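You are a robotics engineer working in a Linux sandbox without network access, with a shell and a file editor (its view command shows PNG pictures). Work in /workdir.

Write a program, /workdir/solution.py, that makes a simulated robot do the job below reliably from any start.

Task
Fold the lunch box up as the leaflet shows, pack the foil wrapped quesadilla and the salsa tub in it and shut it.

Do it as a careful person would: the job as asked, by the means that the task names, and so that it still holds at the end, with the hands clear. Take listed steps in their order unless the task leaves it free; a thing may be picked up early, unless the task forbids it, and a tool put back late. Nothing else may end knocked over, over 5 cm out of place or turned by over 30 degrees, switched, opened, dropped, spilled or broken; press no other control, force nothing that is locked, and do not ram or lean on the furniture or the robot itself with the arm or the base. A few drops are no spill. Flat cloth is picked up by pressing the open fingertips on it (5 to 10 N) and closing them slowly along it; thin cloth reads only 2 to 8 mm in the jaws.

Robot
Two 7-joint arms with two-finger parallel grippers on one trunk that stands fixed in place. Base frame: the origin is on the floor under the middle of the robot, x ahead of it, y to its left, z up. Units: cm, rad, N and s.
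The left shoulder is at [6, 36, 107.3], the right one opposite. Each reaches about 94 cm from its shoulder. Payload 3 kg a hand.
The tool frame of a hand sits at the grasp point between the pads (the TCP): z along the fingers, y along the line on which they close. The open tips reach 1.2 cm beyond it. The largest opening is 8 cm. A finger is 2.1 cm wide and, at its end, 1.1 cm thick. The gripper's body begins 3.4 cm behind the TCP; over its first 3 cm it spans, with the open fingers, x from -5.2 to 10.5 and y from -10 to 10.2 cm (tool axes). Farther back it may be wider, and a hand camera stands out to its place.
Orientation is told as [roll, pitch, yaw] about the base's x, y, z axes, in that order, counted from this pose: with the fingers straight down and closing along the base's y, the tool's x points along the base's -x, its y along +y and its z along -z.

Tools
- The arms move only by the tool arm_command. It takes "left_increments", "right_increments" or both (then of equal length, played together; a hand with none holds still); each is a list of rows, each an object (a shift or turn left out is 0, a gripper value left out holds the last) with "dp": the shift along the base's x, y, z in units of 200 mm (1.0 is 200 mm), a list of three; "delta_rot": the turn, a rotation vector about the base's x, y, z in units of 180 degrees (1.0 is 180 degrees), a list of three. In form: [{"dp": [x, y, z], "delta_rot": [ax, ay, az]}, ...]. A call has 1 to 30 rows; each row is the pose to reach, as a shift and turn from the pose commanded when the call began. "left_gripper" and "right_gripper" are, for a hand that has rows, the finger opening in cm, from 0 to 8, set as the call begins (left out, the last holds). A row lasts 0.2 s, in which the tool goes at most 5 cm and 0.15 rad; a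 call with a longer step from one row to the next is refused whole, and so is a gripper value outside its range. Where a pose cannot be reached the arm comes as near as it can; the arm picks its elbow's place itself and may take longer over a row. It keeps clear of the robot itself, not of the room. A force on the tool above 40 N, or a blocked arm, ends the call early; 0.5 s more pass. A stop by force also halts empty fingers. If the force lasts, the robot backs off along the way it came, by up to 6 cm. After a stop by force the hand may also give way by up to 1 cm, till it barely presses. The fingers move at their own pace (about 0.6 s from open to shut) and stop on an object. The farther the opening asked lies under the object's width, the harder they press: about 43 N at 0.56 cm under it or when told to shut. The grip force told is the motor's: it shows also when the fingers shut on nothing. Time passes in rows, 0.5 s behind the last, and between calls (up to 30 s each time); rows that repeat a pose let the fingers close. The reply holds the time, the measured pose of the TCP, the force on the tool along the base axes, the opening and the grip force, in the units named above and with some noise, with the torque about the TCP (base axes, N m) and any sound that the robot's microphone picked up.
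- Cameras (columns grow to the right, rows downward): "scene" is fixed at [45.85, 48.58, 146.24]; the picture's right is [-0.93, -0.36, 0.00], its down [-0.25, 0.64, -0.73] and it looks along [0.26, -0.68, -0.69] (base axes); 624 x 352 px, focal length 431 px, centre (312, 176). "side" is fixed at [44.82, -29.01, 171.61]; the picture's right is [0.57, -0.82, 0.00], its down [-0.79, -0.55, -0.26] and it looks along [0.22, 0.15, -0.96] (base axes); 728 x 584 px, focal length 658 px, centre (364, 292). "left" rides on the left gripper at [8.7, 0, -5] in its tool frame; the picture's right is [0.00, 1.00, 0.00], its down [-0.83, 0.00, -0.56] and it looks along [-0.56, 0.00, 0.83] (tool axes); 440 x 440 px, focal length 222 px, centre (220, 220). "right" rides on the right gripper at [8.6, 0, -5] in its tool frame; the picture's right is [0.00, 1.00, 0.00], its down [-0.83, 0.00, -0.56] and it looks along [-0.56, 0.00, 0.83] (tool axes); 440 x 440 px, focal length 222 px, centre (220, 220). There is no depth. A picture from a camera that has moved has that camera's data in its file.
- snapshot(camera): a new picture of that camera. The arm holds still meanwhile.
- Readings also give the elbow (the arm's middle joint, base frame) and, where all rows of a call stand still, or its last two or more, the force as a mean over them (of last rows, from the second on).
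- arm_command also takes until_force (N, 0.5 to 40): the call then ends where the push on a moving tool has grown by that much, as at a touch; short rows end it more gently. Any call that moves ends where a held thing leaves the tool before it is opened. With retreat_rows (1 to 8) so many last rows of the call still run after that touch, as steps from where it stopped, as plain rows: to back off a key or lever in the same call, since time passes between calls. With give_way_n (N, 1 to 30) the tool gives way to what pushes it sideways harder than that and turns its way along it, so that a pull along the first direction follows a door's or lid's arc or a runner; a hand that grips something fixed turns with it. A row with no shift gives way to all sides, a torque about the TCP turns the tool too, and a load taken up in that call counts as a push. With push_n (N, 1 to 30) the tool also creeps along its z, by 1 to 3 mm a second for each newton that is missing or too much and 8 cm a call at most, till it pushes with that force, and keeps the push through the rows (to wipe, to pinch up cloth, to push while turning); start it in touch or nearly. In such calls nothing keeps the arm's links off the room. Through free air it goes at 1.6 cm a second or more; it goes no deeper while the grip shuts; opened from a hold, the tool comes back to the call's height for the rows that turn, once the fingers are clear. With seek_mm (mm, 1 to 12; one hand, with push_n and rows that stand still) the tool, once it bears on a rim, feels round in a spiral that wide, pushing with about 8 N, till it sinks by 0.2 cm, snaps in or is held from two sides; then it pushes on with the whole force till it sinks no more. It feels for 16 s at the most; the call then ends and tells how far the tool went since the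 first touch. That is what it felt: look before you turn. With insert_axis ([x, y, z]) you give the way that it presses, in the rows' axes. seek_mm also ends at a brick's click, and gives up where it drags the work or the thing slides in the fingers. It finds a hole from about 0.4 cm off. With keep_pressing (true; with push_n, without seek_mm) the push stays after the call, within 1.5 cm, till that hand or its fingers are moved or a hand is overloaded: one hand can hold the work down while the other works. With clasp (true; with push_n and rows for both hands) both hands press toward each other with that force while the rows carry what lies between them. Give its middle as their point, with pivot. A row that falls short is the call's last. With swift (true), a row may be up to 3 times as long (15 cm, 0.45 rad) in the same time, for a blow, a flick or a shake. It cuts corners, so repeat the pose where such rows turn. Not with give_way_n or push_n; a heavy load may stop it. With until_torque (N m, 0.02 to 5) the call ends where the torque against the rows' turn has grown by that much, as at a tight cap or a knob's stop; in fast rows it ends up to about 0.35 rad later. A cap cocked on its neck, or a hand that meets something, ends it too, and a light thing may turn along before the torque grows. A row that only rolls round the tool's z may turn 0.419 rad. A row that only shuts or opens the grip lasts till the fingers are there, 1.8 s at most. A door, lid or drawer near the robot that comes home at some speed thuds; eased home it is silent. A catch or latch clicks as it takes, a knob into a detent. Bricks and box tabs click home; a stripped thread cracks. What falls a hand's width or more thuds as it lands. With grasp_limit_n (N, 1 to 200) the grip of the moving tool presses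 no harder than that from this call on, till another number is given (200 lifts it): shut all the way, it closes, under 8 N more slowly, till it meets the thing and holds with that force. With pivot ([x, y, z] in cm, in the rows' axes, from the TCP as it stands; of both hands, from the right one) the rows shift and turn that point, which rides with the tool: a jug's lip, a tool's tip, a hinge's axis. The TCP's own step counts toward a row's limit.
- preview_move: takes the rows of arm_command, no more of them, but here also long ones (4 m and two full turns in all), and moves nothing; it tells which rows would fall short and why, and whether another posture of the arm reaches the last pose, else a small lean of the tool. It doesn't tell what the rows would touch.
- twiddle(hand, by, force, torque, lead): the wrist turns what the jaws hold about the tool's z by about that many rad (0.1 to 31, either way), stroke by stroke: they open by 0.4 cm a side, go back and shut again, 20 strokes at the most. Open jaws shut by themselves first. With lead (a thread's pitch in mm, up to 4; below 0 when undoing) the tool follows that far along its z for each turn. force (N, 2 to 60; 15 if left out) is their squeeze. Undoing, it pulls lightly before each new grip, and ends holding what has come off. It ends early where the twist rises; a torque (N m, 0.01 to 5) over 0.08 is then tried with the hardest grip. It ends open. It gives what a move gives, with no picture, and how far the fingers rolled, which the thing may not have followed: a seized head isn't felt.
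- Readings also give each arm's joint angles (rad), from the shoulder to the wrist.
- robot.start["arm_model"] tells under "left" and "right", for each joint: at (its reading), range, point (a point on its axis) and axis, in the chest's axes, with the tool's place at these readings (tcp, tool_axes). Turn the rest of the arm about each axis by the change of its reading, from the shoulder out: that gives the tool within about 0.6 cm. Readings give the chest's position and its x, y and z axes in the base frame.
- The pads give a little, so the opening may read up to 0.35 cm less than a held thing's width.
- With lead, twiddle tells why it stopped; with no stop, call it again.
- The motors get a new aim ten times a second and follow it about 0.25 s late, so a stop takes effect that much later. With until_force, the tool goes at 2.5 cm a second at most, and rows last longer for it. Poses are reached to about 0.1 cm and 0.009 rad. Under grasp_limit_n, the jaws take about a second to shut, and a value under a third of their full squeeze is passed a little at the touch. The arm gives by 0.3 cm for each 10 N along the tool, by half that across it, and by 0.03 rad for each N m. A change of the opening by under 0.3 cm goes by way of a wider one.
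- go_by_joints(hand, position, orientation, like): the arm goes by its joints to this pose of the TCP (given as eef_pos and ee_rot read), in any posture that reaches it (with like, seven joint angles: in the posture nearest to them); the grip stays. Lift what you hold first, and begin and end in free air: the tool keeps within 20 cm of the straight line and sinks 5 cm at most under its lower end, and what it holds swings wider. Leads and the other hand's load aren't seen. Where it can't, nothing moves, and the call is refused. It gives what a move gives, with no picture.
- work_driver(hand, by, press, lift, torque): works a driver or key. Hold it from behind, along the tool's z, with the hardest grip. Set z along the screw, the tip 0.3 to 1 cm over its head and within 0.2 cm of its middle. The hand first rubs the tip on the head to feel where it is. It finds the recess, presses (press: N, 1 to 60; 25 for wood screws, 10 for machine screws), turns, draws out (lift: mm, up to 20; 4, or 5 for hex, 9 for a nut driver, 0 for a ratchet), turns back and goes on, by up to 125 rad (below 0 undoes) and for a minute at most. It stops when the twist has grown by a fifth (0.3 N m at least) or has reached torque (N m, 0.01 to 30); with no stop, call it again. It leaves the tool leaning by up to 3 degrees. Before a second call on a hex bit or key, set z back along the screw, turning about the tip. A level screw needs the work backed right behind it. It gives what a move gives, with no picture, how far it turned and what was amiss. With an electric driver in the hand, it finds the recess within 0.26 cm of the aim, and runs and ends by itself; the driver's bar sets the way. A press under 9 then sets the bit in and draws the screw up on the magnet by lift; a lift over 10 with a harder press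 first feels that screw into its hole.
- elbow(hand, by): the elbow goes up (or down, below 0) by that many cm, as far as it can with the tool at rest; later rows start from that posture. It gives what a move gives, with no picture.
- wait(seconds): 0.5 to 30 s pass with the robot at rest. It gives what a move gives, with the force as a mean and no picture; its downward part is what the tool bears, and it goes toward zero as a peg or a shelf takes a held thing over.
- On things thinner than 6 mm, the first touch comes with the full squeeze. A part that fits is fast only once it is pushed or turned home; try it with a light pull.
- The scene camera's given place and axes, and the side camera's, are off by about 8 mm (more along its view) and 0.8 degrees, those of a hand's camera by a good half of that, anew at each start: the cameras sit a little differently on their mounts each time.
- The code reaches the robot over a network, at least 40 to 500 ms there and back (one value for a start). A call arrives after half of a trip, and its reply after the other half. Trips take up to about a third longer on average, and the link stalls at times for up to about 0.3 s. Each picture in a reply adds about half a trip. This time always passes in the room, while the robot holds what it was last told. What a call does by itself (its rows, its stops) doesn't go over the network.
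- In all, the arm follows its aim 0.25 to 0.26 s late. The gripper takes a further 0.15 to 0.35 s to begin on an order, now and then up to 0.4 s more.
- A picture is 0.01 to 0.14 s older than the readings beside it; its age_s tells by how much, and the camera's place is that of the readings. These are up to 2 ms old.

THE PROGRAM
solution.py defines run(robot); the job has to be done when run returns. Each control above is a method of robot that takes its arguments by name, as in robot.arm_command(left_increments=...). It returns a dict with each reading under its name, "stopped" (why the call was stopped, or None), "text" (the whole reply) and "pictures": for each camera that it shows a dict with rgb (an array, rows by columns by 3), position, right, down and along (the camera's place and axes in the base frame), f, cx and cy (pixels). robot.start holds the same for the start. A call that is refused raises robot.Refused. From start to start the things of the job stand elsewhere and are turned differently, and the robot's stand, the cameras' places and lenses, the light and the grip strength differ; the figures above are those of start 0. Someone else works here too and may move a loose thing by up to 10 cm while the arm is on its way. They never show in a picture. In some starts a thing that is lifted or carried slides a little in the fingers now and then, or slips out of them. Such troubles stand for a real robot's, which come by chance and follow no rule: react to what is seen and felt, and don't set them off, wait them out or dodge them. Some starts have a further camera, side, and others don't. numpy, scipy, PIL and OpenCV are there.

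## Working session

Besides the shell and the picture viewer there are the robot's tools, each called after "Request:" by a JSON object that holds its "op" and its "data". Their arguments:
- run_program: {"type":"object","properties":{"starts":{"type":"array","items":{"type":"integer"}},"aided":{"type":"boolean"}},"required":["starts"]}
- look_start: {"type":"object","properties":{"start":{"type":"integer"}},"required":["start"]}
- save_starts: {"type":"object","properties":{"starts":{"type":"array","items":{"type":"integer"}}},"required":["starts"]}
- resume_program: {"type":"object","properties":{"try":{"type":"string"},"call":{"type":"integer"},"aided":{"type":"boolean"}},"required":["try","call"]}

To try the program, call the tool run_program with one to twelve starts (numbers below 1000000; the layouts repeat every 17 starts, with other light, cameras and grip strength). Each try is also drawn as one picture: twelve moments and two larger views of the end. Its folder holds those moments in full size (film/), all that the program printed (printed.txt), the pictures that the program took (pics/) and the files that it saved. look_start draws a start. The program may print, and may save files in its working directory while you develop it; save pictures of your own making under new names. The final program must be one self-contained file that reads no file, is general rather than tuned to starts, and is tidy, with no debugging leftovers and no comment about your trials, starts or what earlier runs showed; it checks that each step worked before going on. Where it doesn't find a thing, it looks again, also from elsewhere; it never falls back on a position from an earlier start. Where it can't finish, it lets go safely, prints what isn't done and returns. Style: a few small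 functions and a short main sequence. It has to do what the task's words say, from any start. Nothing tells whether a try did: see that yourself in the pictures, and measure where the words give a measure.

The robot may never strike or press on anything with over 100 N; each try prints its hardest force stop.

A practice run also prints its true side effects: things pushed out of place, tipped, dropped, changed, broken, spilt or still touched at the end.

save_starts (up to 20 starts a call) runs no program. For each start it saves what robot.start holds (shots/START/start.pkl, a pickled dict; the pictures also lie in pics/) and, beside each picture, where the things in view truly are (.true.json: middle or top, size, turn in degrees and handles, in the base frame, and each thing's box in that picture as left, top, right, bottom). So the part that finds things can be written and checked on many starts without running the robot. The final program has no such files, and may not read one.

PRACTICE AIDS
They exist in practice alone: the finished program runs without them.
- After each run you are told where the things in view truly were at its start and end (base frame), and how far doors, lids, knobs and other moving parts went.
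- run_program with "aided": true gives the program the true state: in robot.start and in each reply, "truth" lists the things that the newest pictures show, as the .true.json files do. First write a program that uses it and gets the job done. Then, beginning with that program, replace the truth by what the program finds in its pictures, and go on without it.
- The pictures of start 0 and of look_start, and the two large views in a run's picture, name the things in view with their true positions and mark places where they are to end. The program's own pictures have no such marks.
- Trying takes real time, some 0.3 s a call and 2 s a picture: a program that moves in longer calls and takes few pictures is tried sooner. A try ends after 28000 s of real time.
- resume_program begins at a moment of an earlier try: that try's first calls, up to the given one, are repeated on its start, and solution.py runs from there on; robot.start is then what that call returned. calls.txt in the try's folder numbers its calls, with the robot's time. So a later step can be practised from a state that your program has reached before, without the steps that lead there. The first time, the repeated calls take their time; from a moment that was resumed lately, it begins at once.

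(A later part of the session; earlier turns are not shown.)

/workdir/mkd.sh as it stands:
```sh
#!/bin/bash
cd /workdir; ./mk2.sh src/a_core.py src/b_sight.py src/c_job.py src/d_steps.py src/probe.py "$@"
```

```bash
cd /workdir; cat src/b_sight.py; cat src/probe.py
```

```text
# ---------------------------------------------------------------- shapes

def mirrored(half):
    return half + [(-u, v) for u, v in half[::-1]]


def lunch_box():
    """Each panel's parent, a point and the direction of its crease, its outline in the flat blank and its faces."""
    panels = {
        'floor': (None, (0, 0), X, mirrored([(8.33, -5.27), (8.33, 5.27)])),
        'front': ('floor', (0, -5.27), -X, mirrored([(8, -10.25), (8, -5.27)])),
        'back': ('floor', (0, 5.27), X, mirrored([(8, 5.27), (8, 10.33)])),
        'lid': ('back', (0, 10.33), X, mirrored([(7.2, 10.33), (7.2, 20.5)])),
        'tuck': ('lid', (0, 20.5), X, mirrored([(6.7, 20.5), (6.7, 23.2), (6.1, 24.45), (4.8, 25)]))}
    ear = [(8, 5.55), (12.5, 5.55), (12.87, 5.95), (12.87, 8.55), (10.4, 10.05), (8, 10.2)]
    for side, k in (('left ', -1), ('right ', 1)):
        for name, parent, crease, outline in (
                ('side', 'floor', 8.33, [(8.33, -5.4), (13.43, -5.4), (13.43, 5.4), (8.33, 5.4)]),
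                ('rim', side + 'side', 13.43, [(13.43, -5.05), (14.11, -5.05), (14.11, 5.05), (13.43, 5.05)]),
                ('inner', side + 'rim', 14.11, [(14.11, -5.05), (19.15, -4.7), (19.15, 4.7), (14.11, 5.05)]),
                ('front ear', 'front', 8, [(u, -v) for u, v in ear]),
                ('back ear', 'back', 8, ear),
                ('wing', 'lid', 7.2, [(7.2, 10.55), (8.65, 10.95), (10.1, 12.65), (11.4, 15), (11.4, 18.55), (7.2, 19.9)])):
            panels[side + name] = (parent, (k * crease, 0), -k * Y, [(k * u, v) for u, v in outline])
    return {name: (*panel, (0, .3)) for name, panel in panels.items()}


def lying(outline, faces):
    return {'floor': (None, (0, 0), X, outline, faces)}


class Thing:
    """A thing of convex panels, where it is believed to be and how far each crease is folded."""

    def __init__(self, name, panels, frame=None):
        self.name, self.panels, self.frame = name, panels, frame
        self.folds, self.height = dict.fromkeys(panels, 0.), panels['floor'][-1][1]

    def corners(self, frame, folds):
        """For each panel, the corners of its two faces."""
        placed, result = {None: (frame.origin, frame.axes)}, []
        for name, (parent, crease, axis, outline, faces) in self.panels.items():
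            (p, R), turn, pivot = placed[parent], rot(axis, folds[name]), np.array([*crease, .15])
            p, R = placed[name] = p + R @ (pivot - turn @ pivot), R @ turn
            result.append(p + np.array([[(u, v, w) for u, v in outline] for w in faces]) @ R.T)
        return result


TUB = lying([(2.1 * cosd(a), 2.1 * sind(a)) for a in range(0, 360, 20)], (1.7, 2))
QUESADILLA = lying([(4.4 * cosd(a), 4.6 * sind(a) - 2.3) for a in range(0, 181, 20)], (1.3, 1.7))


# ---------------------------------------------------------------- sight

class Picture:
    """A hand camera's picture as warmth: 1 on the table's wood, 0 on white card or foil."""

    def __init__(self, data, camera, gap=0.):
        self.camera, self.gap, self.place, self.focal = camera, gap, np.array(data['position']), data['f']
        self.axes = np.array([data['right'], data['down'], data['along']])
        self.centre = np.array([data['cx'], data['cy']]) - .5
        red, _, blue = cv2.split(np.log(cv2.GaussianBlur(np.float32(data['rgb']), (0, 0), .7) + 6))
        self.colour = red - blue

    def pixels(self, points, error):
        """Projects points; error is the camera's shift and small turn on its mount."""
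        seen = (points - self.place) @ self.axes.T
        seen = seen + error[:3] + np.cross(np.radians(error[3:]), seen)
        return self.centre + self.focal * seen[..., :2] / np.maximum(seen[..., 2:], .1)

    def warmth(self, pixels, wood):
        """NaN outside the picture and where the hand's own fingers may be."""
        x, y = np.float32(np.moveaxis(pixels, -1, 0))
        colour = cv2.remap(self.colour, x, y, cv2.INTER_LINEAR)
        aside = abs(x - self.centre[0])
        lowest = self.centre[1] + self.focal * np.where(aside < .043 * self.gap * self.focal, .75, .3)
        inside = (aside < self.centre[0] - 1) & (y > 1) & (y < lowest)
        return np.where(inside, 1 + (colour - wood) / .4, np.nan)


def like_wood(warmth):
    return 1.5 - 2.5 * abs(warmth - 1)


class Sight:
    """Finds things by their outlines against the wood, and learns how the cameras sit on the hands."""

    CELL = .4

    def __init__(self):
        self.error = dict(left=np.zeros(6), right=np.zeros(6))
        self.wood, self.table = {}, 74.
        self.xs, self.ys = np.arange(10, 100, self.CELL), np.arange(-80, 45, self.CELL)

    def learn_wood(self, pictures):
        for camera in self.error:
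            colours = np.array([p.colour[:len(p.colour) * 2 // 3] for p in pictures if p.camera == camera])
            counts, bins = np.histogram(colours, 50, (.2, .7))
            peak = bins[np.convolve(counts, np.ones(9), 'same').argmax()]
            self.wood[camera] = np.median(colours[abs(colours - peak) < .1])

    def map(self, pictures, height, measure):
        """A measure of the warmth all over a level plane, averaged over the pictures with the nearest foremost."""
        grid = np.stack(np.broadcast_arrays(self.xs[:, None], self.ys, self.table + height), -1)
        warmth = np.array([p.warmth(p.pixels(grid, self.error[p.camera]), self.wood[p.camera]) for p in pictures])
        weights = np.isfinite(warmth) * [(np.linalg.norm(grid - p.place, axis=2) / 40) ** -6 for p in pictures]
        return np.float32(np.nansum(weights * measure(warmth).clip(0, 1), 0) / (weights.sum(0) + 1e-3))

    def table_sides(self, pictures):
        """The x of the table's front edge and the y of its right end."""
        bare = self.map(pictures, 0, like_wood)
        rise = np.r_[-np.ones(5), np.ones(5)]
        front = np.correlate(bare[:, abs(self.ys) < 35].mean(1), rise, 'same')[self.xs < 55].argmax()
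        right = np.correlate(bare[front:front + 75].mean(0), rise, 'same')[self.ys < -35].argmax()
        return self.xs[front] - self.CELL / 2, self.ys[right] - self.CELL / 2

    def search(self, thing, pictures, yaws, blocked=()):
        """The best match of the thing's footprint on the whole table, as score and frame."""
        pale = self.map(pictures, thing.height, lambda warmth: 1.5 - 2 * warmth)
        for outline in blocked:
            cv2.fillConvexPoly(pale, self.cells(outline), 0, shift=4)
        best, half = (-1, None), 70 if len(thing.panels) > 1 else 20
        for yaw in yaws:
            inside = np.zeros((2 * half + 1,) * 2, np.float32)
            for corners in thing.corners(Frame((0, 0, 0), yaw), thing.folds):
                if corners[..., 2].max() < 2.5:
                    cv2.fillConvexPoly(inside, self.cells(corners[0], -half * self.CELL), 1, shift=4)
            ring = cv2.dilate(inside, cv2.getStructuringElement(cv2.MORPH_ELLIPSE, (5, 5))) - inside
            score = cv2.filter2D(pale, -1, inside / inside.sum() - ring / ring.sum())
            i, j = np.unravel_index(score.argmax(), score.shape)
            if score[i, j] > best[0]:
                best = score[i, j], Frame((self.xs[i], self.ys[j], self.table), yaw)
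        return best

    def fills_outline(self, thing, picture):
        """Tells whether the top of a lying thing shows pale all over where it is believed to be."""
        top = thing.corners(thing.frame, thing.folds)[0][1]
        points = top.mean(0) + np.linspace(.4, .9, 6)[:, None, None] * (top - top.mean(0))
        warmth = picture.warmth(picture.pixels(points, self.error[picture.camera]), self.wood[picture.camera])
        return (warmth < .6).sum() > .85 * np.isfinite(warmth).sum()

    def cells(self, points, corner=None):
        return np.int32(16 * (points[:, :2] - (corner or (self.xs[0], self.ys[0])))[:, ::-1] / self.CELL)

    def edges(self, corners, picture, reach):
        """Pairs points on the expected outline with the nearest change from card to wood across it."""
        polygons = [picture.pixels(c, self.error[picture.camera]).clip(-3000, 3000) for c in corners]
        covered, samples, first = np.zeros(picture.colour.shape, np.uint8), [], 0
        for solid, polygon in zip(corners, polygons):
            cv2.fillConvexPoly(covered, cv2.convexHull(np.int32(16 * polygon.reshape(-1, 2))), 1, shift=4)
            count = solid.shape[1]
            for a, b in zip(range(count), np.roll(range(count), -1)):
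                along = polygon[1, b] - polygon[1, a]
                normal = np.array([along[1], -along[0]]) / (np.linalg.norm(along) + 1e-9)
                normal *= np.sign(normal @ (polygon[1, a] - polygon[1].mean(0)))
                face = first + count * int(normal @ (polygon[1, a] - polygon[0, a]) > 0)
                number = 1 + int(min(np.linalg.norm(solid[0, b] - solid[0, a]) / .6, np.linalg.norm(along) / 3))
                samples += [(face + a, face + b, (i + .5) / number, *normal) for i in range(number)]
            first += 2 * count
        samples = np.reshape(samples, (-1, 5))
        at, normals = picture.pixels(on_edges(corners, samples), self.error[picture.camera]), samples[:, 3:]
        offsets = np.arange(-reach - 2, reach + 2.1, .5)
        lines = np.float32(at[:, None] + normals[:, None] * offsets[:, None])
        profile = picture.warmth(lines, self.wood[picture.camera]).clip(-.4, 1.2)
        hidden = cv2.remap(covered, lines[..., 0], lines[..., 1], cv2.INTER_NEAREST)[:, abs(offsets - 3) < 1.1].any(1)
        visible = ~hidden & np.isfinite(profile[:, abs(offsets) < 3]).all(1)
        rise = np.nan_to_num(np.diff(profile))
        step = cv2.filter2D(rise, -1, np.array([[.3, .7, 1, 1, 1, 1, 1, .7, .3]]), borderType=cv2.BORDER_CONSTANT)
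        middles = offsets[1:] - .25
        peak = (step - .15 * abs(middles) / reach).argmax(1)
        weights = np.maximum(rise, 0) * (abs(middles - middles[peak, None]) < 2.1) + 1e-9
        found = visible & (step[np.arange(len(peak)), peak] > .28)
        targets = (at * normals).sum(1) + weights @ middles / weights.sum(1)
        return samples[found], targets[found], visible.sum()

    def fit(self, thing, pictures, creases=(), reaches=(16, 8, 4, 3), calibrate=False):
        """Moves the thing and these creases onto the pictured outline. Returns the share of it that matches."""
        frame, folds = thing.frame, thing.folds
        first = np.r_[frame.origin[:2], frame.yaw, [folds[c] for c in creases]]
        doubt = np.r_[3, 3, 10, [15] * len(creases)]
        if calibrate:
            first, doubt = np.r_[first, np.zeros(12)], np.r_[doubt, [.35] * 12]

        def place(x):
            if calibrate:
                self.error = dict(left=x[-12:-6], right=x[-6:])
            thing.frame, thing.folds = Frame((*x[:2], self.table), x[2]), {**folds, **dict(zip(creases, x[3:]))}
            return thing.corners(thing.frame, thing.folds)

        def misfit(x):
            corners = place(x)
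            errors = [(p.pixels(on_edges(corners, samples), self.error[p.camera]) * samples[:, 3:]).sum(1) - targets
                      for p, (samples, targets, _) in zip(pictures, pairs)]
            return np.concatenate(errors + [(x - first) / doubt])
        x = first
        for reach in reaches:
            corners = place(x)
            pairs = [self.edges(corners, p, reach) for p in pictures]
            x = least_squares(misfit, x, loss='cauchy', f_scale=reach / 4, x_scale=doubt, max_nfev=8).x
            x = x.clip(first - 4 * doubt, first + 4 * doubt)
        slack = np.repeat([1 + .15 * p.focal / np.linalg.norm(p.place - frame.origin) for p in pictures],
                          [len(samples) for samples, _, _ in pairs])
        return (abs(misfit(x)[:-len(x)]) < slack).sum() / (6 + sum(visible for _, _, visible in pairs))

    def best_fit(self, thing, pictures, creases, guesses):
        """Fits the thing from each guess at its frame and folds, till one matches well. The first wins a near tie."""
        results = []
        for thing.frame, thing.folds in guesses:
            results.append((self.fit(thing, pictures, creases) + .03 * (not results), thing.frame, thing.folds))
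            if results[-1][0] > .87:
                break
        match, thing.frame, thing.folds = max(results, key=lambda result: result[0])
        return match

    def find_again(self, thing, pictures, creases):
        """Tries other angles for these creases, then other places up to 10 cm away. Tells whether it found the thing."""
        frame, folds = thing.frame, thing.folds
        shifts = sorted(product(range(-8, 9, 4), range(-8, 9, 4), [0]), key=np.linalg.norm)
        places = [Frame(frame.origin + shift, frame.yaw + turn) for turn in (0, -20, 20) for shift in shifts]
        for tried in (places[:1], places):
            self.best_fit(thing, pictures[-2:], (), [(place, folds) for place in tried])
            for crease in creases:
                guesses = [(thing.frame, {**thing.folds, crease: a}) for a in (thing.folds[crease], 10, 35, 60, 85)]
                match = self.best_fit(thing, pictures, [crease], guesses)
            if match > .6:
                return True
        thing.frame, thing.folds = frame, folds
        return False


def on_edges(corners, samples):
    """The points that samples name by two corners and a fraction of the way between them."""
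    points = np.vstack([c.reshape(-1, 3) for c in corners])
    start, end = points[samples[:, :2].T.astype(int)]
    return start + samples[:, 2:3] * (end - start)


# ---------------------------------------------------------------- DEV PROBE
import pickle, sys
np.set_printoptions(precision=2, suppress=True, linewidth=200)
LOG = open('log.txt', 'w'); TRUTH = {}; FRESH = set(); COUNT = [0]; LAST = {}
def say(*a): print(*a, file=LOG, flush=True)
def note(r):
    t = r.get('truth')
    if t:
        if isinstance(t, dict): t = t.get('things', t)
        TRUTH.update({x['name']: x for x in t}); FRESH.clear(); FRESH.update(x['name'] for x in t)
def abbr(n): return ''.join(w[0] for w in n[10:].split()).upper() if n != 'lunch box lid' else 'LID'
def truebox(): t = TRUTH['lunch box']; return Frame([*t['centre'][:2], 74.], t['yaw'])
def angles():
    if 'lunch box' not in TRUTH: return ''
    b = TRUTH['lunch box']
    return ' '.join(f"{abbr(n)}={t['now']:.0f}{'' if n in FRESH else '?'}" for n, t in sorted(TRUTH.items()) if 'now' in t and abs(t['now']) > 1.5) + f" @{b['centre'][0]},{b['centre'][1]},{b['yaw']:.0f}" + (f" tilt{b['tilt']}" if b['tilt'] else '') + foods()
def foods():
    o = ''
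    for n, k in (('foil wrapped quesadilla', 'Q'), ('salsa tub', 'T')):
        if n in FRESH:
            l = truebox().local(np.array(TRUTH[n]['centre']))
            if abs(l[0]) < 9 and abs(l[1]) < 7: o += f' {k}({l[0]:.1f},{l[1]:.1f},{l[2]:.1f})'
            elif STEP[0] in (1, 2, 12, 13): o += f" {k}{TRUTH[n]['centre']}{TRUTH[n]['yaw']:.0f}"
    return o
def caller():
    f = sys._getframe(2)
    while f.f_back and (f.f_code.co_qualname.startswith(('Rig.', 'Arm.', '_', 'Job.call', 'Job.snap', 'Job.look', 'Job.view', 'Job.park', 'Job.find', 'grip_card', 'lift_off', 'stand_on', 'carry_food')) or f.f_code.co_name[0] == '<'): f = f.f_back
    return f'{f.f_code.co_name}:{f.f_lineno-f.f_code.co_firstlineno}'
_call0 = Rig.call
def _call(self, control, **a):
    if not COUNT[0]: note(self.robot.start)
    where = caller()
    try: stopped = _call0(self, control, **a)
    except Failed as e: say('   REFUSED', where, str(e)[:300]); raise
    COUNT[0] += 1; r = self.reply; note(r); o = f'[{COUNT[0]}] {where}'; f = lambda v, n=2: ' '.join(f'{x:.{n}f}' for x in v)
    for arm in self.arms:
        p, F = arm.pose[0], arm.force
        if arm.name in LAST and np.linalg.norm(p-LAST[arm.name][0]) < .05 and np.linalg.norm(F) < 2.5 and abs(arm.gap-LAST[arm.name][1]) < .2: continue
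        LAST[arm.name] = p, arm.gap
        if 'lunch box' in TRUTH: B = truebox().of(arm); p, F = B.local(p), F @ B.axes
        o += f' {arm.name[0]}[{f(p, 1)}] F[{f(F, 1)}] g{arm.gap:.2f}'
        q = arm.reading('joint angles')
        if abs(q[4]) > 2.4 or q[5] < -.45: o += f' q[{f(q, 1)}]'
    extra = [l for l in r['text'].split('\n') if ':' not in l[:22] and not l.startswith(('left_', 'right_', 'stops so far')) and 'joints allow' not in l and l]
    say(o, '|', angles(), *re.findall('heard.*', r['text']))
    if stopped: say('   STOP', stopped[:130], '|', ' '.join(extra)[len(stopped):][:300], *[f(arm.reading('joint angles'), 1) for arm in self.arms if 'blocked' in stopped])
    elif extra and control == 'arm_command': say('   NOTE', ' '.join(extra)[:300])
    if control == 'snapshot':
        keep = {k: v for k, v in r.items() if k not in ('text', 'truth', 'pictures')}
        pickle.dump(dict(where=where, picture=r['pictures'][a['camera']], camera=a['camera'], reply=keep, truth=dict(TRUTH), fresh=set(FRESH)), open(f'look{COUNT[0]:03d}.pkl', 'wb'))
    return stopped
Rig.call = _call

OVERRIDE = False; RETRY = True
NAMES={'front':'front wall','back':'back wall','lid':'lid','tuck':'tuck flap',**{f'{s} {a}':f'{s} {b}' for s in('left','right') for a,b in (('side','outer wall'),('rim','wall top'),('inner','inner wall'),('front ear','front ear'),('back ear','back ear'),('wing','lid wing'))}}
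def truefold(c): return TRUTH.get('lunch box '+NAMES[c], {}).get('now', 0.)
_fit0 = Sight.fit
def _fit(self, thing, pictures, creases=(), **k):
    if sys._getframe(1).f_code.co_name == 'best_fit': return _fit0(self, thing, pictures, creases, **k)
    prior = dict(frame=(*thing.frame.origin, thing.frame.yaw), folds=dict(thing.folds), creases=list(creases), error=dict(self.error), wood=dict(self.wood), table=self.table, thing=thing.name, options=k)
    pickle.dump(prior, open(f'fit{COUNT[0]:03d}_{thing.name[:4]}.pkl', 'wb'))
    q = _fit0(self, thing, pictures, creases, **k); n = {'quesadilla': 'foil wrapped quesadilla'}.get(thing.name, thing.name); t = TRUTH.get(n)
    o = f'   FIT {caller()} {thing.name} q={q:.2f}'
    if t:
        B = Frame([*t['centre'][:2], 74.], t['yaw']); o += f" err {B.local(thing.frame.origin)} {wrap(thing.frame.yaw-B.yaw):.1f}{'' if n in FRESH else '?'} prior {B.local(np.array(prior['frame'][:3]))[:2]}"
        o += ''.join(f' {c} {thing.folds[c]:.0f}/{truefold(c):.0f}' for c in creases)
        if OVERRIDE and n == 'lunch box' and len(pictures) == 1:
            thing.frame = Frame([*t['centre'][:2], self.table], t['yaw']); thing.folds.update({c: truefold(c) for c in creases}); q = .9
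    else: o += f' at {thing.frame.origin} {wrap(thing.frame.yaw):.0f} ' + ''.join(f' {c} {thing.folds[c]:.0f}' for c in creases)
    say(o); return q
Sight.fit = _fit
_again0 = Sight.find_again
def _again(self, thing, pictures, creases):
    pickle.dump(dict(frame=(*thing.frame.origin, thing.frame.yaw), folds=dict(thing.folds), creases=list(creases), error=dict(self.error), wood=dict(self.wood), table=self.table, thing=thing.name, options={}), open(f'fit{COUNT[0]:03d}_lunc.pkl', 'wb'))
    ok = _again0(self, thing, pictures, creases); B = truebox()
    say('   FIT recover lunch box', ok, B.local(thing.frame.origin), round(wrap(thing.frame.yaw-B.yaw)), *[f'{c} {thing.folds[c]:.0f}/{truefold(c):.0f}' for c in creases]); return ok
Sight.find_again = _again
_Failed0 = Failed.__init__
def _Failed(self, *a): _Failed0(self, *a); say('   FAILED', caller(), str(a[0])[:200])
Failed.__init__ = _Failed
_attempt0 = attempt
STATE = None; STEP = [-1]; LAST_STEP = 99
def fr(f): return None if f is None else (*map(float, f.origin), float(f.yaw))
def state_of(job):
    S = job.sight
    return dict(step=STEP[0], call=COUNT[0], error={k: v.tolist() for k, v in S.error.items()}, wood={k: float(v) for k, v in S.wood.items()}, table=float(S.table),
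                box=fr(job.box.frame), folds={k: float(v) for k, v in job.box.folds.items()}, food=[fr(f.frame) for f in job.food], edge=job.edge and float(job.edge), right_end=job.right_end and float(job.right_end),
                holder=job.holder and job.holder.name, grip=next((n for n in ('CARRYING', 'LEANING', 'UPRIGHT', 'LOCKED') if globals()[n] is job.grip), None), packed=len(job.packed),
                aims={a.name: (a.aim[0].tolist(), a.aim[1].tolist()) for a in job.arms}, readings={k: np.asarray(v).tolist() for k, v in job.reply.items() if k.startswith(('left_', 'right_'))})
def restore(job, s):
    S = job.sight; S.error = {k: np.array(v) for k, v in s['error'].items()}; S.wood, S.table = s['wood'], s['table']; F = lambda f: Frame(f[:3], f[3])
    job.box.frame = F(s['box']); job.box.folds.update(s['folds']); job.edge, job.right_end = s['edge'], s['right_end']
    for f, x in zip(job.food, s['food']): f.frame = F(x)
    job.holder = s['holder'] and getattr(job, s['holder']); job.grip = s['grip'] and globals()[s['grip']]; job.packed = list(job.food[:s['packed']]); COUNT[0] = s['call']
    for a in job.arms: a.aim = tuple(map(np.array, s['aims'][a.name]))
    note(job.robot.start)
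_Rig0 = Rig.__init__
def _Rig(self, robot):
    if STATE:
        robot.start = {**STATE['readings'], 'time_s': 0, 'arm_model': STATE['arm_model'], 'chest position': [0, 0, 107.3], **robot.start}
    _Rig0(self, robot)
Rig.__init__ = _Rig
def attempt(job, step, *a):
    STEP[0] += 1
    if STATE and STEP[0] < STATE['step'] or STEP[0] > LAST_STEP: return
    if STATE and STEP[0] == STATE['step']: restore(job, STATE)
    open(f'state{STEP[0]:02d}.txt', 'w').write(repr({**state_of(job), 'arm_model': job.robot.start['arm_model']}))
    say('==', STEP[0], step.__name__, 't', job.reply['time_s'])
    if RETRY: return _attempt0(job, step, *a)
    try: step(job, *a)
    except Failed as e: return e
```

```bash
cd /workdir; sed -n 330,378p src/d_steps.py; cat dev/m2.py | head -120
```

```text
    job.holder, job.grip, job.box.folds['front'] = arm, grip, first
    swing_front(job, fold)


def carry_box(job, goal):
    start, (p, R) = job.box.frame, job.holder.aim
    end = goal.point(start.local(p)), goal.axes @ start.axes.T @ R
    job.holder.move((p + .4 * Z, R), goal.offset(end, .4 * Z), step=2.5, turn=.08)
    job.holder.move(end, step=.2)
    job.box.frame = goal


def hold_box(job, arm, grip, place):
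    """Has the arm hold the box by its front wall at this place. Returns the box's frame for the other arm."""
    goal = job.at(*place)

    def off():
        return np.linalg.norm(job.box.frame.origin - goal.origin) + abs(wrap(job.box.frame.yaw - goal.yaw)) / 3
    for _ in range(4):
        if (job.holder, job.grip) != (arm, grip):
            release(job)
            job.park(arm.other)
            job.look(arm, {crease: job.box.folds[crease] for crease in ('front', 'back')})
            take_hold(job, arm, grip if grip is LOCKED or off() < 4 else CARRYING)
        if off() > 2.5:
            carry_box(job, goal)
        if job.grip is grip:
            frame = job.look(arm.other, dict(back=job.box.folds['back']))
            if off() < 2.5:
                return frame
    raise Failed('the box does not stay at its place')


# For each angle of an ear: the hand's camera, lean and roll, and the finger's place along and up the ear.
BACK_EAR_PAD = ((-18, 5, -30, 0, 4.2, 2.8), (0, 0, -30, 0, 4.1, 2.8), (30, -15, -30, 8, 3.8, 2.7),
                (60, -65, -30, 15, 3.6, 2.7), (90, -75, -28, 20, 3.6, 2.8))
BACK_EAR = (40, -80, -31, 12, 3.6, 2.8), (80, -88, -31, 14, 3.5, 2.8), (120, -95, -26, 20, 3.3, 3), (168, -98, -23, 23, 3.1, 3)
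FRONT_EAR = (0, -20, -22, 0, 3.3, 2.2),
FRONT_EAR_LOCKED = (0, -30, -22, 10, 3.3, 2.6), (70, -60, -22, 20, 3.3, 2.8)


def on_ear(job, arm, wall, a, table, gap=0.):
    camera, lean, roll, r, up = keyed(a, table)
    k, fold = (1 if wall == 'back' else -1), job.box.folds[wall]
    if table is BACK_EAR:
        lean += .35 * (88 - fold) * np.clip(a / 60 - 1, 0, 1)
    contact = face(np.array([8, k * (5.27 + up * cosd(fold)), .15 + up * sind(fold)]), X, rot(X, k * fold) @ Z, a, r)
    return bearing(job.frame(arm), contact, hand(camera, lean, roll), gap, contact[1] if gap else None)

"""mock run of src/: usage m2.py START [first step] [last step]"""
import sys, os, time; sys.path.insert(0,'/workdir/dev')
import mock as MK, model as MD, common
os.makedirs('/tmp/mk',exist_ok=True); os.chdir('/tmp/mk')
exec(''.join(open('/workdir/src/'+f).read() for f in ('a_core.py','b_sight.py','c_job.py','d_steps.py')))
np.set_printoptions(precision=1, suppress=True, linewidth=200)
EDGES=[40,40,30,35,40,40,30,25,30,30,35,40,30,40,25,40,25]
AB={'front':'FW','back':'BW','lid':'LID','tuck':'TF',**{f'{s} {a}':s[0].upper()+b for s in('left','right') for a,b in (('side','OW'),('rim','WT'),('inner','IW'),('front ear','FE'),('back ear','BE'),('wing','LW'))}}
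def check(ok, problem):
    if not ok and ('short' in str(problem)): print('   CHECK', problem)
def where():
    f = sys._getframe(1); out=[]
    while f:
        n=f.f_code.co_qualname
        if f.f_code.co_filename=='<string>' and not n.startswith(('Rig.','Arm.')) and '<' not in n and n not in('attempt','run'): out.append(f'{f.f_code.co_name}:{f.f_lineno-f.f_code.co_firstlineno}')
        f=f.f_back
    return '<'.join(out[:2])
REPORT={}; VERB=os.environ.get('V')
Arm.gap=property(lambda a: 4.3 if a.side>0 and (a.rig.carried or 'pick' in where()) else max(.25,float(a.reading('finger_gap'))))
_slide=slide
def slide(arm,start,by,turn):
    _slide(arm,start,by,turn); f=min(arm.rig.food,key=lambda f:np.linalg.norm(f.frame.origin-start)); f.frame=Frame(f.frame.origin+by,f.frame.yaw)
def setup(st, hulls=True):
    global m, job, T, RIGHT, ST
    ST=st
    m=MK.Mock(st); T=common.truth(st); RIGHT={26.2:-53,21.2:-58,16.2:-63}.get(T.get('white lid',{}).get('centre',[0,26.2])[1],-53)
    RIGHT={7:-58,8:-63,11:-63,16:-58}.get(st%17,RIGHT); job=Job(m); REPORT.clear(); m.check(); Y0=m.worst['elbow']
    tf=lambda n: Frame([*T[n]['centre'][:2],74.],T[n]['yaw'])
    def find_box(p, *a, **k):
        if job.box.frame is None: job.box.frame=tf('lunch box')
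    def find_food(food,p):
        if food.frame is None: food.frame=tf('salsa tub' if 'tub' in food.name else 'foil wrapped quesadilla')
    job.find_box, job.find_food = find_box, find_food
    S=job.sight; S.best_fit=lambda *a,**k:1; S.fit=lambda *a,**k:1; S.fills_outline=lambda *a:True; S.learn_wood=lambda p:0; S.table_sides=lambda p:(EDGES[st%17],RIGHT)
    S.map=lambda *a: np.float32((S.xs[:,None]>EDGES[st%17])&(S.xs[:,None]<EDGES[st%17]+34)&(S.ys>RIGHT))
    class FixedTable(type(S)):
        table=property(lambda s:74.,lambda s,v:None)
    S.__class__=FixedTable
    call=job.call
    def logged(control, **a):
        global W, CTRL
        W=where(); CTRL=control; m.reset(); r=call(control, **a); w=m.worst; R=REPORT.setdefault(W,{})
        for k,v,bad in (('arms',w['arms'],w['arms'][0]<3.8),('ymin',(w['elbow'],),w['elbow']<RIGHT+.5 and not ('survey' in W and w['elbow']>Y0-1) and not (m.cmd['right'][0][1]-12.1<w['elbow'])),('lim',w['lim'],w['lim'][0]<.1),('j6',(w.get('j6',9),),w.get('j6',9)<.15 and control=='arm_command'),('err',(-w['err'],),w['err']>.3),('speed',(-w['speed'],),w['speed']>.27)):
            if bad: R[k]=min(R.get(k,v),v)
        job.ncalls=getattr(job,'ncalls',0)+1
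        if VERB and m.hook and control!='snapshot':
            print('      ',W,control[:2],*[f'{h[0]} {m.cmd[h][0]} q{m.q[h]}' for h in m.q if h+'_increments' in a or a.get('hand')==h], w['arms'][0], w['elbow'])
        return r
    job.call=logged
    type(job).clicks=property(lambda s:2,lambda s,v:None)
    def hook(s):
        if not job.box.frame or not hulls: return
        B=job.box.frame; R=REPORT.setdefault(W,{}); H={}
        for h in s.q:
            p,r=s.cmd[h]; H[h]=MD.hand_hulls(B.local(p), B.axes.T@r, s.gap[h])
        def put(d,pre):
            for k,v in d.items(): R[pre+k]=min(R.get(pre+k,9),round(v,1))
        put(MD.clear(H['left'],H['right'],.6),'LR ')
        key=tuple(job.box.folds.values())
        if hook.key!=key: hook.key=key; hook.card=MD.card(**{AB[k]:v for k,v in job.box.folds.items() if k in AB})
        for h in H:
            if np.linalg.norm(s.cmd[h][0]-hook.last.get(h,0))<.05: continue
            hook.last[h]=s.cmd[h][0]
            put(MD.clear(H[h] if CTRL=='go_by_joints' else H[h][2:],hook.card,1.5 if CTRL=='go_by_joints' else .2),h[0]+('J ' if CTRL=='go_by_joints' else ' '))
            if s.cmd[h][0][0]>job.edge+3 if job.edge else 0: put(MD.low(H[h][2:],.4),h[0]+' low ')
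    hook.key=None; hook.last={}; m.hook=hook
    return job
def steps(job):
    src=open('/workdir/src/d_steps.py').read(); i=src.index('    steps = ['); j=src.index('    for number')
    ns={**globals(),'job':job}; exec('if 1:\n'+src[i:j],ns); return ns['steps']
def show():
    for w,R in REPORT.items():
        if R: print('   ',ST,w,' '.join(f"{k}={' '.join(map(str,v)) if isinstance(v,tuple) else v};" for k,v in R.items()))
    REPORT.clear()
if __name__=='__main__':
    first,last=[int(a) for a in sys.argv[2:4]] or (0,99)
    for st in map(int,sys.argv[1].split(',')):
        job=setup(st); hk=m.hook
        for i,(f,*a) in enumerate(steps(job)):
            if i>last: break
            m.hook=hk if i>=first else None; n,t=getattr(job,'ncalls',0),m.t; f(job,*a)
            if i>=first and job.ncalls>n: print(st,i,f.__name__,job.ncalls-n,'calls',round(m.t-t),'s'); show()
            REPORT.clear()
        print('right end',RIGHT,'total',job.ncalls,round(m.t))
```

```bash
cd /workdir; ./mkd.sh; wc -l solution.py; rm -rf src_094; cp -r src src_094
```

```text
1408 solution.py
```

Request:
{"op": "run_program", "data": {"starts": [34,36,37,40,41,42,43,44,45,46,47,48], "aided": true}}

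```text
start 34: the program ran to its end; ended at 766 s after 459 calls; force stops 0; side effects: none; picture: runs/094_start34/film.png
truly, at the start (base frame, cm): lunch box middle [60.2, -11.8, 74.1], turned -30.0 degrees; foil wrapped quesadilla middle [49.3, -31.8, 74.8], turned 155.0 degrees; lunch box inside top [60.4, -11.5, 74.3], turned -30.0 degrees; salsa tub middle [67.8, -35.3, 75.0], turned -77.0 degrees; lunch box left inner wall middle [45.8, -3.5, 74.1], turned to 0.0 degrees (shut 90.0, open 0.0); lunch box left wall top middle [48.2, -4.9, 74.1], turned to 0.0 degrees (shut 90.0, open 0.0); lunch box left back ear middle [55.1, 0.0, 74.1], turned to 0.0 degrees (shut 90.0, open 0.0); lunch box left outer wall middle [50.7, -6.4, 74.1], turned to -0.0 degrees (shut 90.0, open 0.0); lunch box left lid wing middle [60.2, 6.2, 74.1], turned to 0.0 degrees (shut 90.0, open 0.0); lunch box front wall middle [56.3, -18.5, 74.1], turned to 0.0 degrees (shut 90.0, open 0.0); lunch box left front ear middle [47.4, -13.3, 74.1], turned to -0.0 degrees (shut 90.0, open 0.0); white lid middle [48.0, 26.2, 75.2], turned 90.0 degrees; lunch box right front ear middle [65.2, -23.6, 74.1], turned to -0.0 degrees (shut 90.0, open 0.0); green lid middle [56.8, 26.2, 75.2], turned 90.0 degrees; lunch box back wall middle [64.1, -5.1, 74.1], turned to -0.0 degrees (shut 90.0, open 0.0); lunch box lid middle [67.9, 1.5, 74.1], turned to -0.0 degrees (shut 90.0, open 0.0)
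truly, at the end (base frame, cm): lunch box middle [49.0, -5.2, 74.1], turned -88.0 degrees; foil wrapped quesadilla middle [48.9, -7.3, 75.1], turned -178.0 degrees; lunch box inside top [49.4, -5.2, 74.3], turned -88.0 degrees; salsa tub middle [48.0, -2.6, 75.3], turned -76.0 degrees; lunch box right wall top middle [49.2, -13.2, 79.3], turned to 90.5 degrees (shut 90.0, open 0.0); lunch box right outer wall middle [49.2, -13.6, 76.7], turned to 89.4 degrees (shut 90.0, open 0.0); lunch box right lid wing middle [49.4, -12.0, 77.2], turned to 103.2 degrees (shut 90.0, open 0.0); lunch box right inner wall middle [49.2, -12.8, 76.7], turned to 88.7 degrees (shut 90.0, open 0.0); lunch box right back ear middle [52.2, -13.1, 76.6], turned to 89.4 degrees (shut 90.0, open 0.0); lunch box right front ear middle [46.1, -13.3, 76.7], turned to 89.4 degrees (shut 90.0, open 0.0); lunch box left wall top middle [48.7, 2.8, 79.2], turned to 92.3 degrees (shut 90.0, open 0.0); lunch box lid middle [49.2, -5.2, 79.0], turned to 93.6 degrees (shut 90.0, open 0.0); lunch box left outer wall middle [48.7, 3.1, 76.7], turned to 89.4 degrees (shut 90.0, open 0.0); lunch box left front ear middle [45.6, 2.7, 76.7], turned to 89.4 degrees (shut 90.0, open 0.0); lunch box left lid wing middle [49.0, 1.6, 77.2], turned to 103.3 degrees (shut 90.0, open 0.0); lunch box left inner wall middle [48.8, 2.4, 76.7], turned to 86.9 degrees (shut 90.0, open 0.0)
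truly, parts that move: lunch box left inner wall turns from 90 (shut) to 0 (open) degrees: 0 at the start, 0 to 107.9 on the way, 86.9 at the end; lunch box left wall top turns from 90 (shut) to 0 (open) degrees: 0 at the start, -0.2 to 98.9 on the way, 92.3 at the end; lunch box left back ear turns from 90 (shut) to 0 (open) degrees: 0 at the start, -3.1 to 160.7 on the way, 89.4 at the end; lunch box left outer wall turns from 90 (shut) to 0 (open) degrees: -0 at the start, -0.1 to 90.5 on the way, 89.4 at the end; lunch box left lid wing turns from 90 (shut) to 0 (open) degrees: 0 at the start, 0 to 172 on the way, 103.3 at the end; lunch box front wall turns from 90 (shut) to 0 (open) degrees: 0 at the start, -0.1 to 100.4 on the way, 86.5 at the end; lunch box left front ear turns from 90 (shut) to 0 (open) degrees: -0 at the start, -0.3 to 164.2 on the way, 89.4 at the end; lunch box right front ear turns from 90 (shut) to 0 (open) degrees: -0 at the start, -0 to 169.3 on the way, 89.4 at the end
The lunch box is folded, packed and shut.

start 36: the program ran to its end; ended at 298 s after 168 calls; force stops 0; side effects: none; picture: runs/094_start36/film.png
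truly, at the start (base frame, cm): lunch box middle [47.2, -6.7, 74.1], turned -146.0 degrees; foil wrapped quesadilla middle [38.5, -27.4, 74.8], turned -10.0 degrees; lunch box inside top [47.4, -7.0, 74.3], turned -146.0 degrees; salsa tub middle [52.3, -42.9, 75.0], turned 6.0 degrees; lunch box left wall top middle [58.6, 0.9, 74.1], turned to 0.0 degrees (shut 90.0, open 0.0); lunch box left inner wall middle [61.0, 2.5, 74.1], turned to 0.0 degrees (shut 90.0, open 0.0); lunch box left outer wall middle [56.2, -0.7, 74.1], turned to -0.0 degrees (shut 90.0, open 0.0); lunch box left back ear middle [59.9, -7.4, 74.1], turned to 0.0 degrees (shut 90.0, open 0.0); lunch box left front ear middle [51.5, 5.4, 74.1], turned to -0.0 degrees (shut 90.0, open 0.0); lunch box left lid wing middle [63.3, -14.7, 74.1], turned to 0.0 degrees (shut 90.0, open 0.0); lunch box back wall middle [51.5, -13.2, 74.1], turned to -0.0 degrees (shut 90.0, open 0.0); lunch box right lid wing middle [48.2, -24.6, 74.1], turned to 0.0 degrees (shut 90.0, open 0.0); lunch box leaflet middle [84.2, -16.3, 87.3], turned -98.0 degrees; lunch box lid middle [55.7, -19.6, 74.1], turned to -0.0 degrees (shut 90.0, open 0.0); lunch box front wall middle [42.9, -0.2, 74.1], turned to 0.0 degrees (shut 90.0, open 0.0); lunch box right back ear middle [42.8, -18.8, 74.1], turned to 0.0 degrees (shut 90.0, open 0.0)
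truly, at the end (base frame, cm): lunch box middle [44.9, -9.8, 74.1], turned -106.0 degrees; foil wrapped quesadilla middle [43.4, -40.8, 74.8], turned 0.0 degrees; lunch box inside top [45.2, -9.9, 74.3], turned -106.0 degrees; salsa tub middle [52.3, -42.9, 75.0], turned 6.0 degrees; lunch box right front ear middle [35.7, -17.9, 76.1], turned to 0.3 degrees (shut 90.0, open 0.0); lunch box front wall middle [38.4, -8.0, 76.2], turned to 54.5 degrees (shut 90.0, open 0.0); lunch box right outer wall middle [41.9, -20.3, 74.2], turned to 0.8 degrees (shut 90.0, open 0.0); lunch box right back ear middle [49.3, -21.7, 74.9], turned to 1.2 degrees (shut 90.0, open 0.0); lunch box right wall top middle [41.1, -23.1, 74.2], turned to 0.4 degrees (shut 90.0, open 0.0); lunch box back wall middle [52.3, -11.9, 74.9], turned to 16.6 degrees (shut 90.0, open 0.0); lunch box right inner wall middle [40.3, -25.8, 74.3], turned to -0.0 degrees (shut 90.0, open 0.0); lunch box right lid wing middle [56.9, -22.6, 77.1], turned to 1.3 degrees (shut 90.0, open 0.0); lunch box lid middle [59.3, -13.9, 77.1], turned to -0.1 degrees (shut 90.0, open 0.0); lunch box left front ear middle [41.2, 1.9, 76.1], turned to 0.0 degrees (shut 90.0, open 0.0); lunch box left outer wall middle [47.8, 0.7, 74.2], turned to 0.3 degrees (shut 90.0, open 0.0); lunch box left back ear middle [54.9, -2.0, 74.8], turned to 0.1 degrees (shut 90.0, open 0.0)
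truly, parts that move: lunch box left wall top turns from 90 (shut) to 0 (open) degrees: 0 at the start, 0 to 0.5 on the way, 0.3 at the end; lunch box left inner wall turns from 90 (shut) to 0 (open) degrees: 0 at the start, 0 to 0 on the way, -0 at the end; lunch box left outer wall turns from 90 (shut) to 0 (open) degrees: -0 at the start, -0.1 to 0.4 on the way, 0.3 at the end; lunch box left back ear turns from 90 (shut) to 0 (open) degrees: 0 at the start, 0 to 0.1 on the way, 0.1 at the end; lunch box left front ear turns from 90 (shut) to 0 (open) degrees: -0 at the start, -0 to -0 on the way, 0 at the end; lunch box left lid wing turns from 90 (shut) to 0 (open) degrees: 0 at the start, 0 to 0.1 on the way, 0.1 at the end; lunch box back wall turns from 90 (shut) to 0 (open) degrees: -0 at the start, -0 to 21.7 on the way, 16.6 at the end; lunch box right lid wing turns from 90 (shut) to 0 (open) degrees: 0 at the start, 0 to 1.4 on the way, 1.3 at the end
Stopped: stopped in row 2 (right hand): the arm was blocked (forearm on something outside); the commanded pose is now the measured one. Not done: raise front, raise back, fold right ears, crease right flap, fold left ears, lock right side, crease left flap, lock left side, place box, pack, pack, fold wings, shut lid

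start 37: the program ran to its end; ended at 748 s after 441 calls; force stops 0; side effects: none; picture: runs/094_start37/film.png
truly, at the start (base frame, cm): lunch box middle [56.2, -9.9, 74.1], turned -32.0 degrees; foil wrapped quesadilla middle [47.5, -27.1, 74.8], turned -76.0 degrees; lunch box inside top [56.4, -9.5, 74.3], turned -32.0 degrees; salsa tub middle [55.1, -38.1, 75.0], turned 59.0 degrees; lunch box left inner wall middle [42.2, -1.0, 74.1], turned to 0.0 degrees (shut 90.0, open 0.0); lunch box left wall top middle [44.5, -2.5, 74.1], turned to 0.0 degrees (shut 90.0, open 0.0); lunch box left outer wall middle [47.0, -4.0, 74.1], turned to -0.0 degrees (shut 90.0, open 0.0); lunch box left back ear middle [51.6, 2.1, 74.1], turned to 0.0 degrees (shut 90.0, open 0.0); white lid middle [43.0, 21.2, 75.2], turned 90.0 degrees; lunch box left front ear middle [43.4, -10.9, 74.1], turned to -0.0 degrees (shut 90.0, open 0.0); lunch box left lid wing middle [56.9, 8.1, 74.1], turned to 0.0 degrees (shut 90.0, open 0.0); green lid middle [51.8, 21.2, 75.2], turned 90.0 degrees; lunch box front wall middle [52.1, -16.4, 74.1], turned to 0.0 degrees (shut 90.0, open 0.0); lunch box back wall middle [60.4, -3.2, 74.1], turned to -0.0 degrees (shut 90.0, open 0.0); lunch box right front ear middle [60.8, -21.8, 74.1], turned to -0.0 degrees (shut 90.0, open 0.0); guacamole cup middle [43.0, 29.8, 75.7], turned 90.0 degrees
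truly, at the end (base frame, cm): lunch box middle [49.5, -5.1, 74.1], turned -86.0 degrees; foil wrapped quesadilla middle [49.7, -7.2, 75.1], turned 2.0 degrees; lunch box inside top [49.9, -5.0, 74.3], turned -86.0 degrees; salsa tub middle [48.7, -2.3, 75.3], turned 63.0 degrees; lunch box right wall top middle [50.0, -13.1, 79.2], turned to 90.8 degrees (shut 90.0, open 0.0); lunch box right outer wall middle [50.0, -13.4, 76.7], turned to 89.4 degrees (shut 90.0, open 0.0); lunch box right lid wing middle [50.1, -11.8, 77.2], turned to 103.3 degrees (shut 90.0, open 0.0); lunch box left wall top middle [49.0, 2.9, 79.2], turned to 92.3 degrees (shut 90.0, open 0.0); lunch box right inner wall middle [50.0, -12.7, 76.7], turned to 88.4 degrees (shut 90.0, open 0.0); lunch box right back ear middle [53.0, -12.9, 76.6], turned to 89.4 degrees (shut 90.0, open 0.0); lunch box right front ear middle [46.9, -13.3, 76.7], turned to 89.4 degrees (shut 90.0, open 0.0); lunch box lid middle [49.7, -5.1, 79.0], turned to 93.3 degrees (shut 90.0, open 0.0); lunch box left outer wall middle [48.9, 3.3, 76.7], turned to 89.4 degrees (shut 90.0, open 0.0); lunch box left front ear middle [45.8, 2.7, 76.7], turned to 89.4 degrees (shut 90.0, open 0.0); lunch box left lid wing middle [49.2, 1.7, 77.2], turned to 103.3 degrees (shut 90.0, open 0.0); lunch box left inner wall middle [49.0, 2.6, 76.7], turned to 86.9 degrees (shut 90.0, open 0.0)
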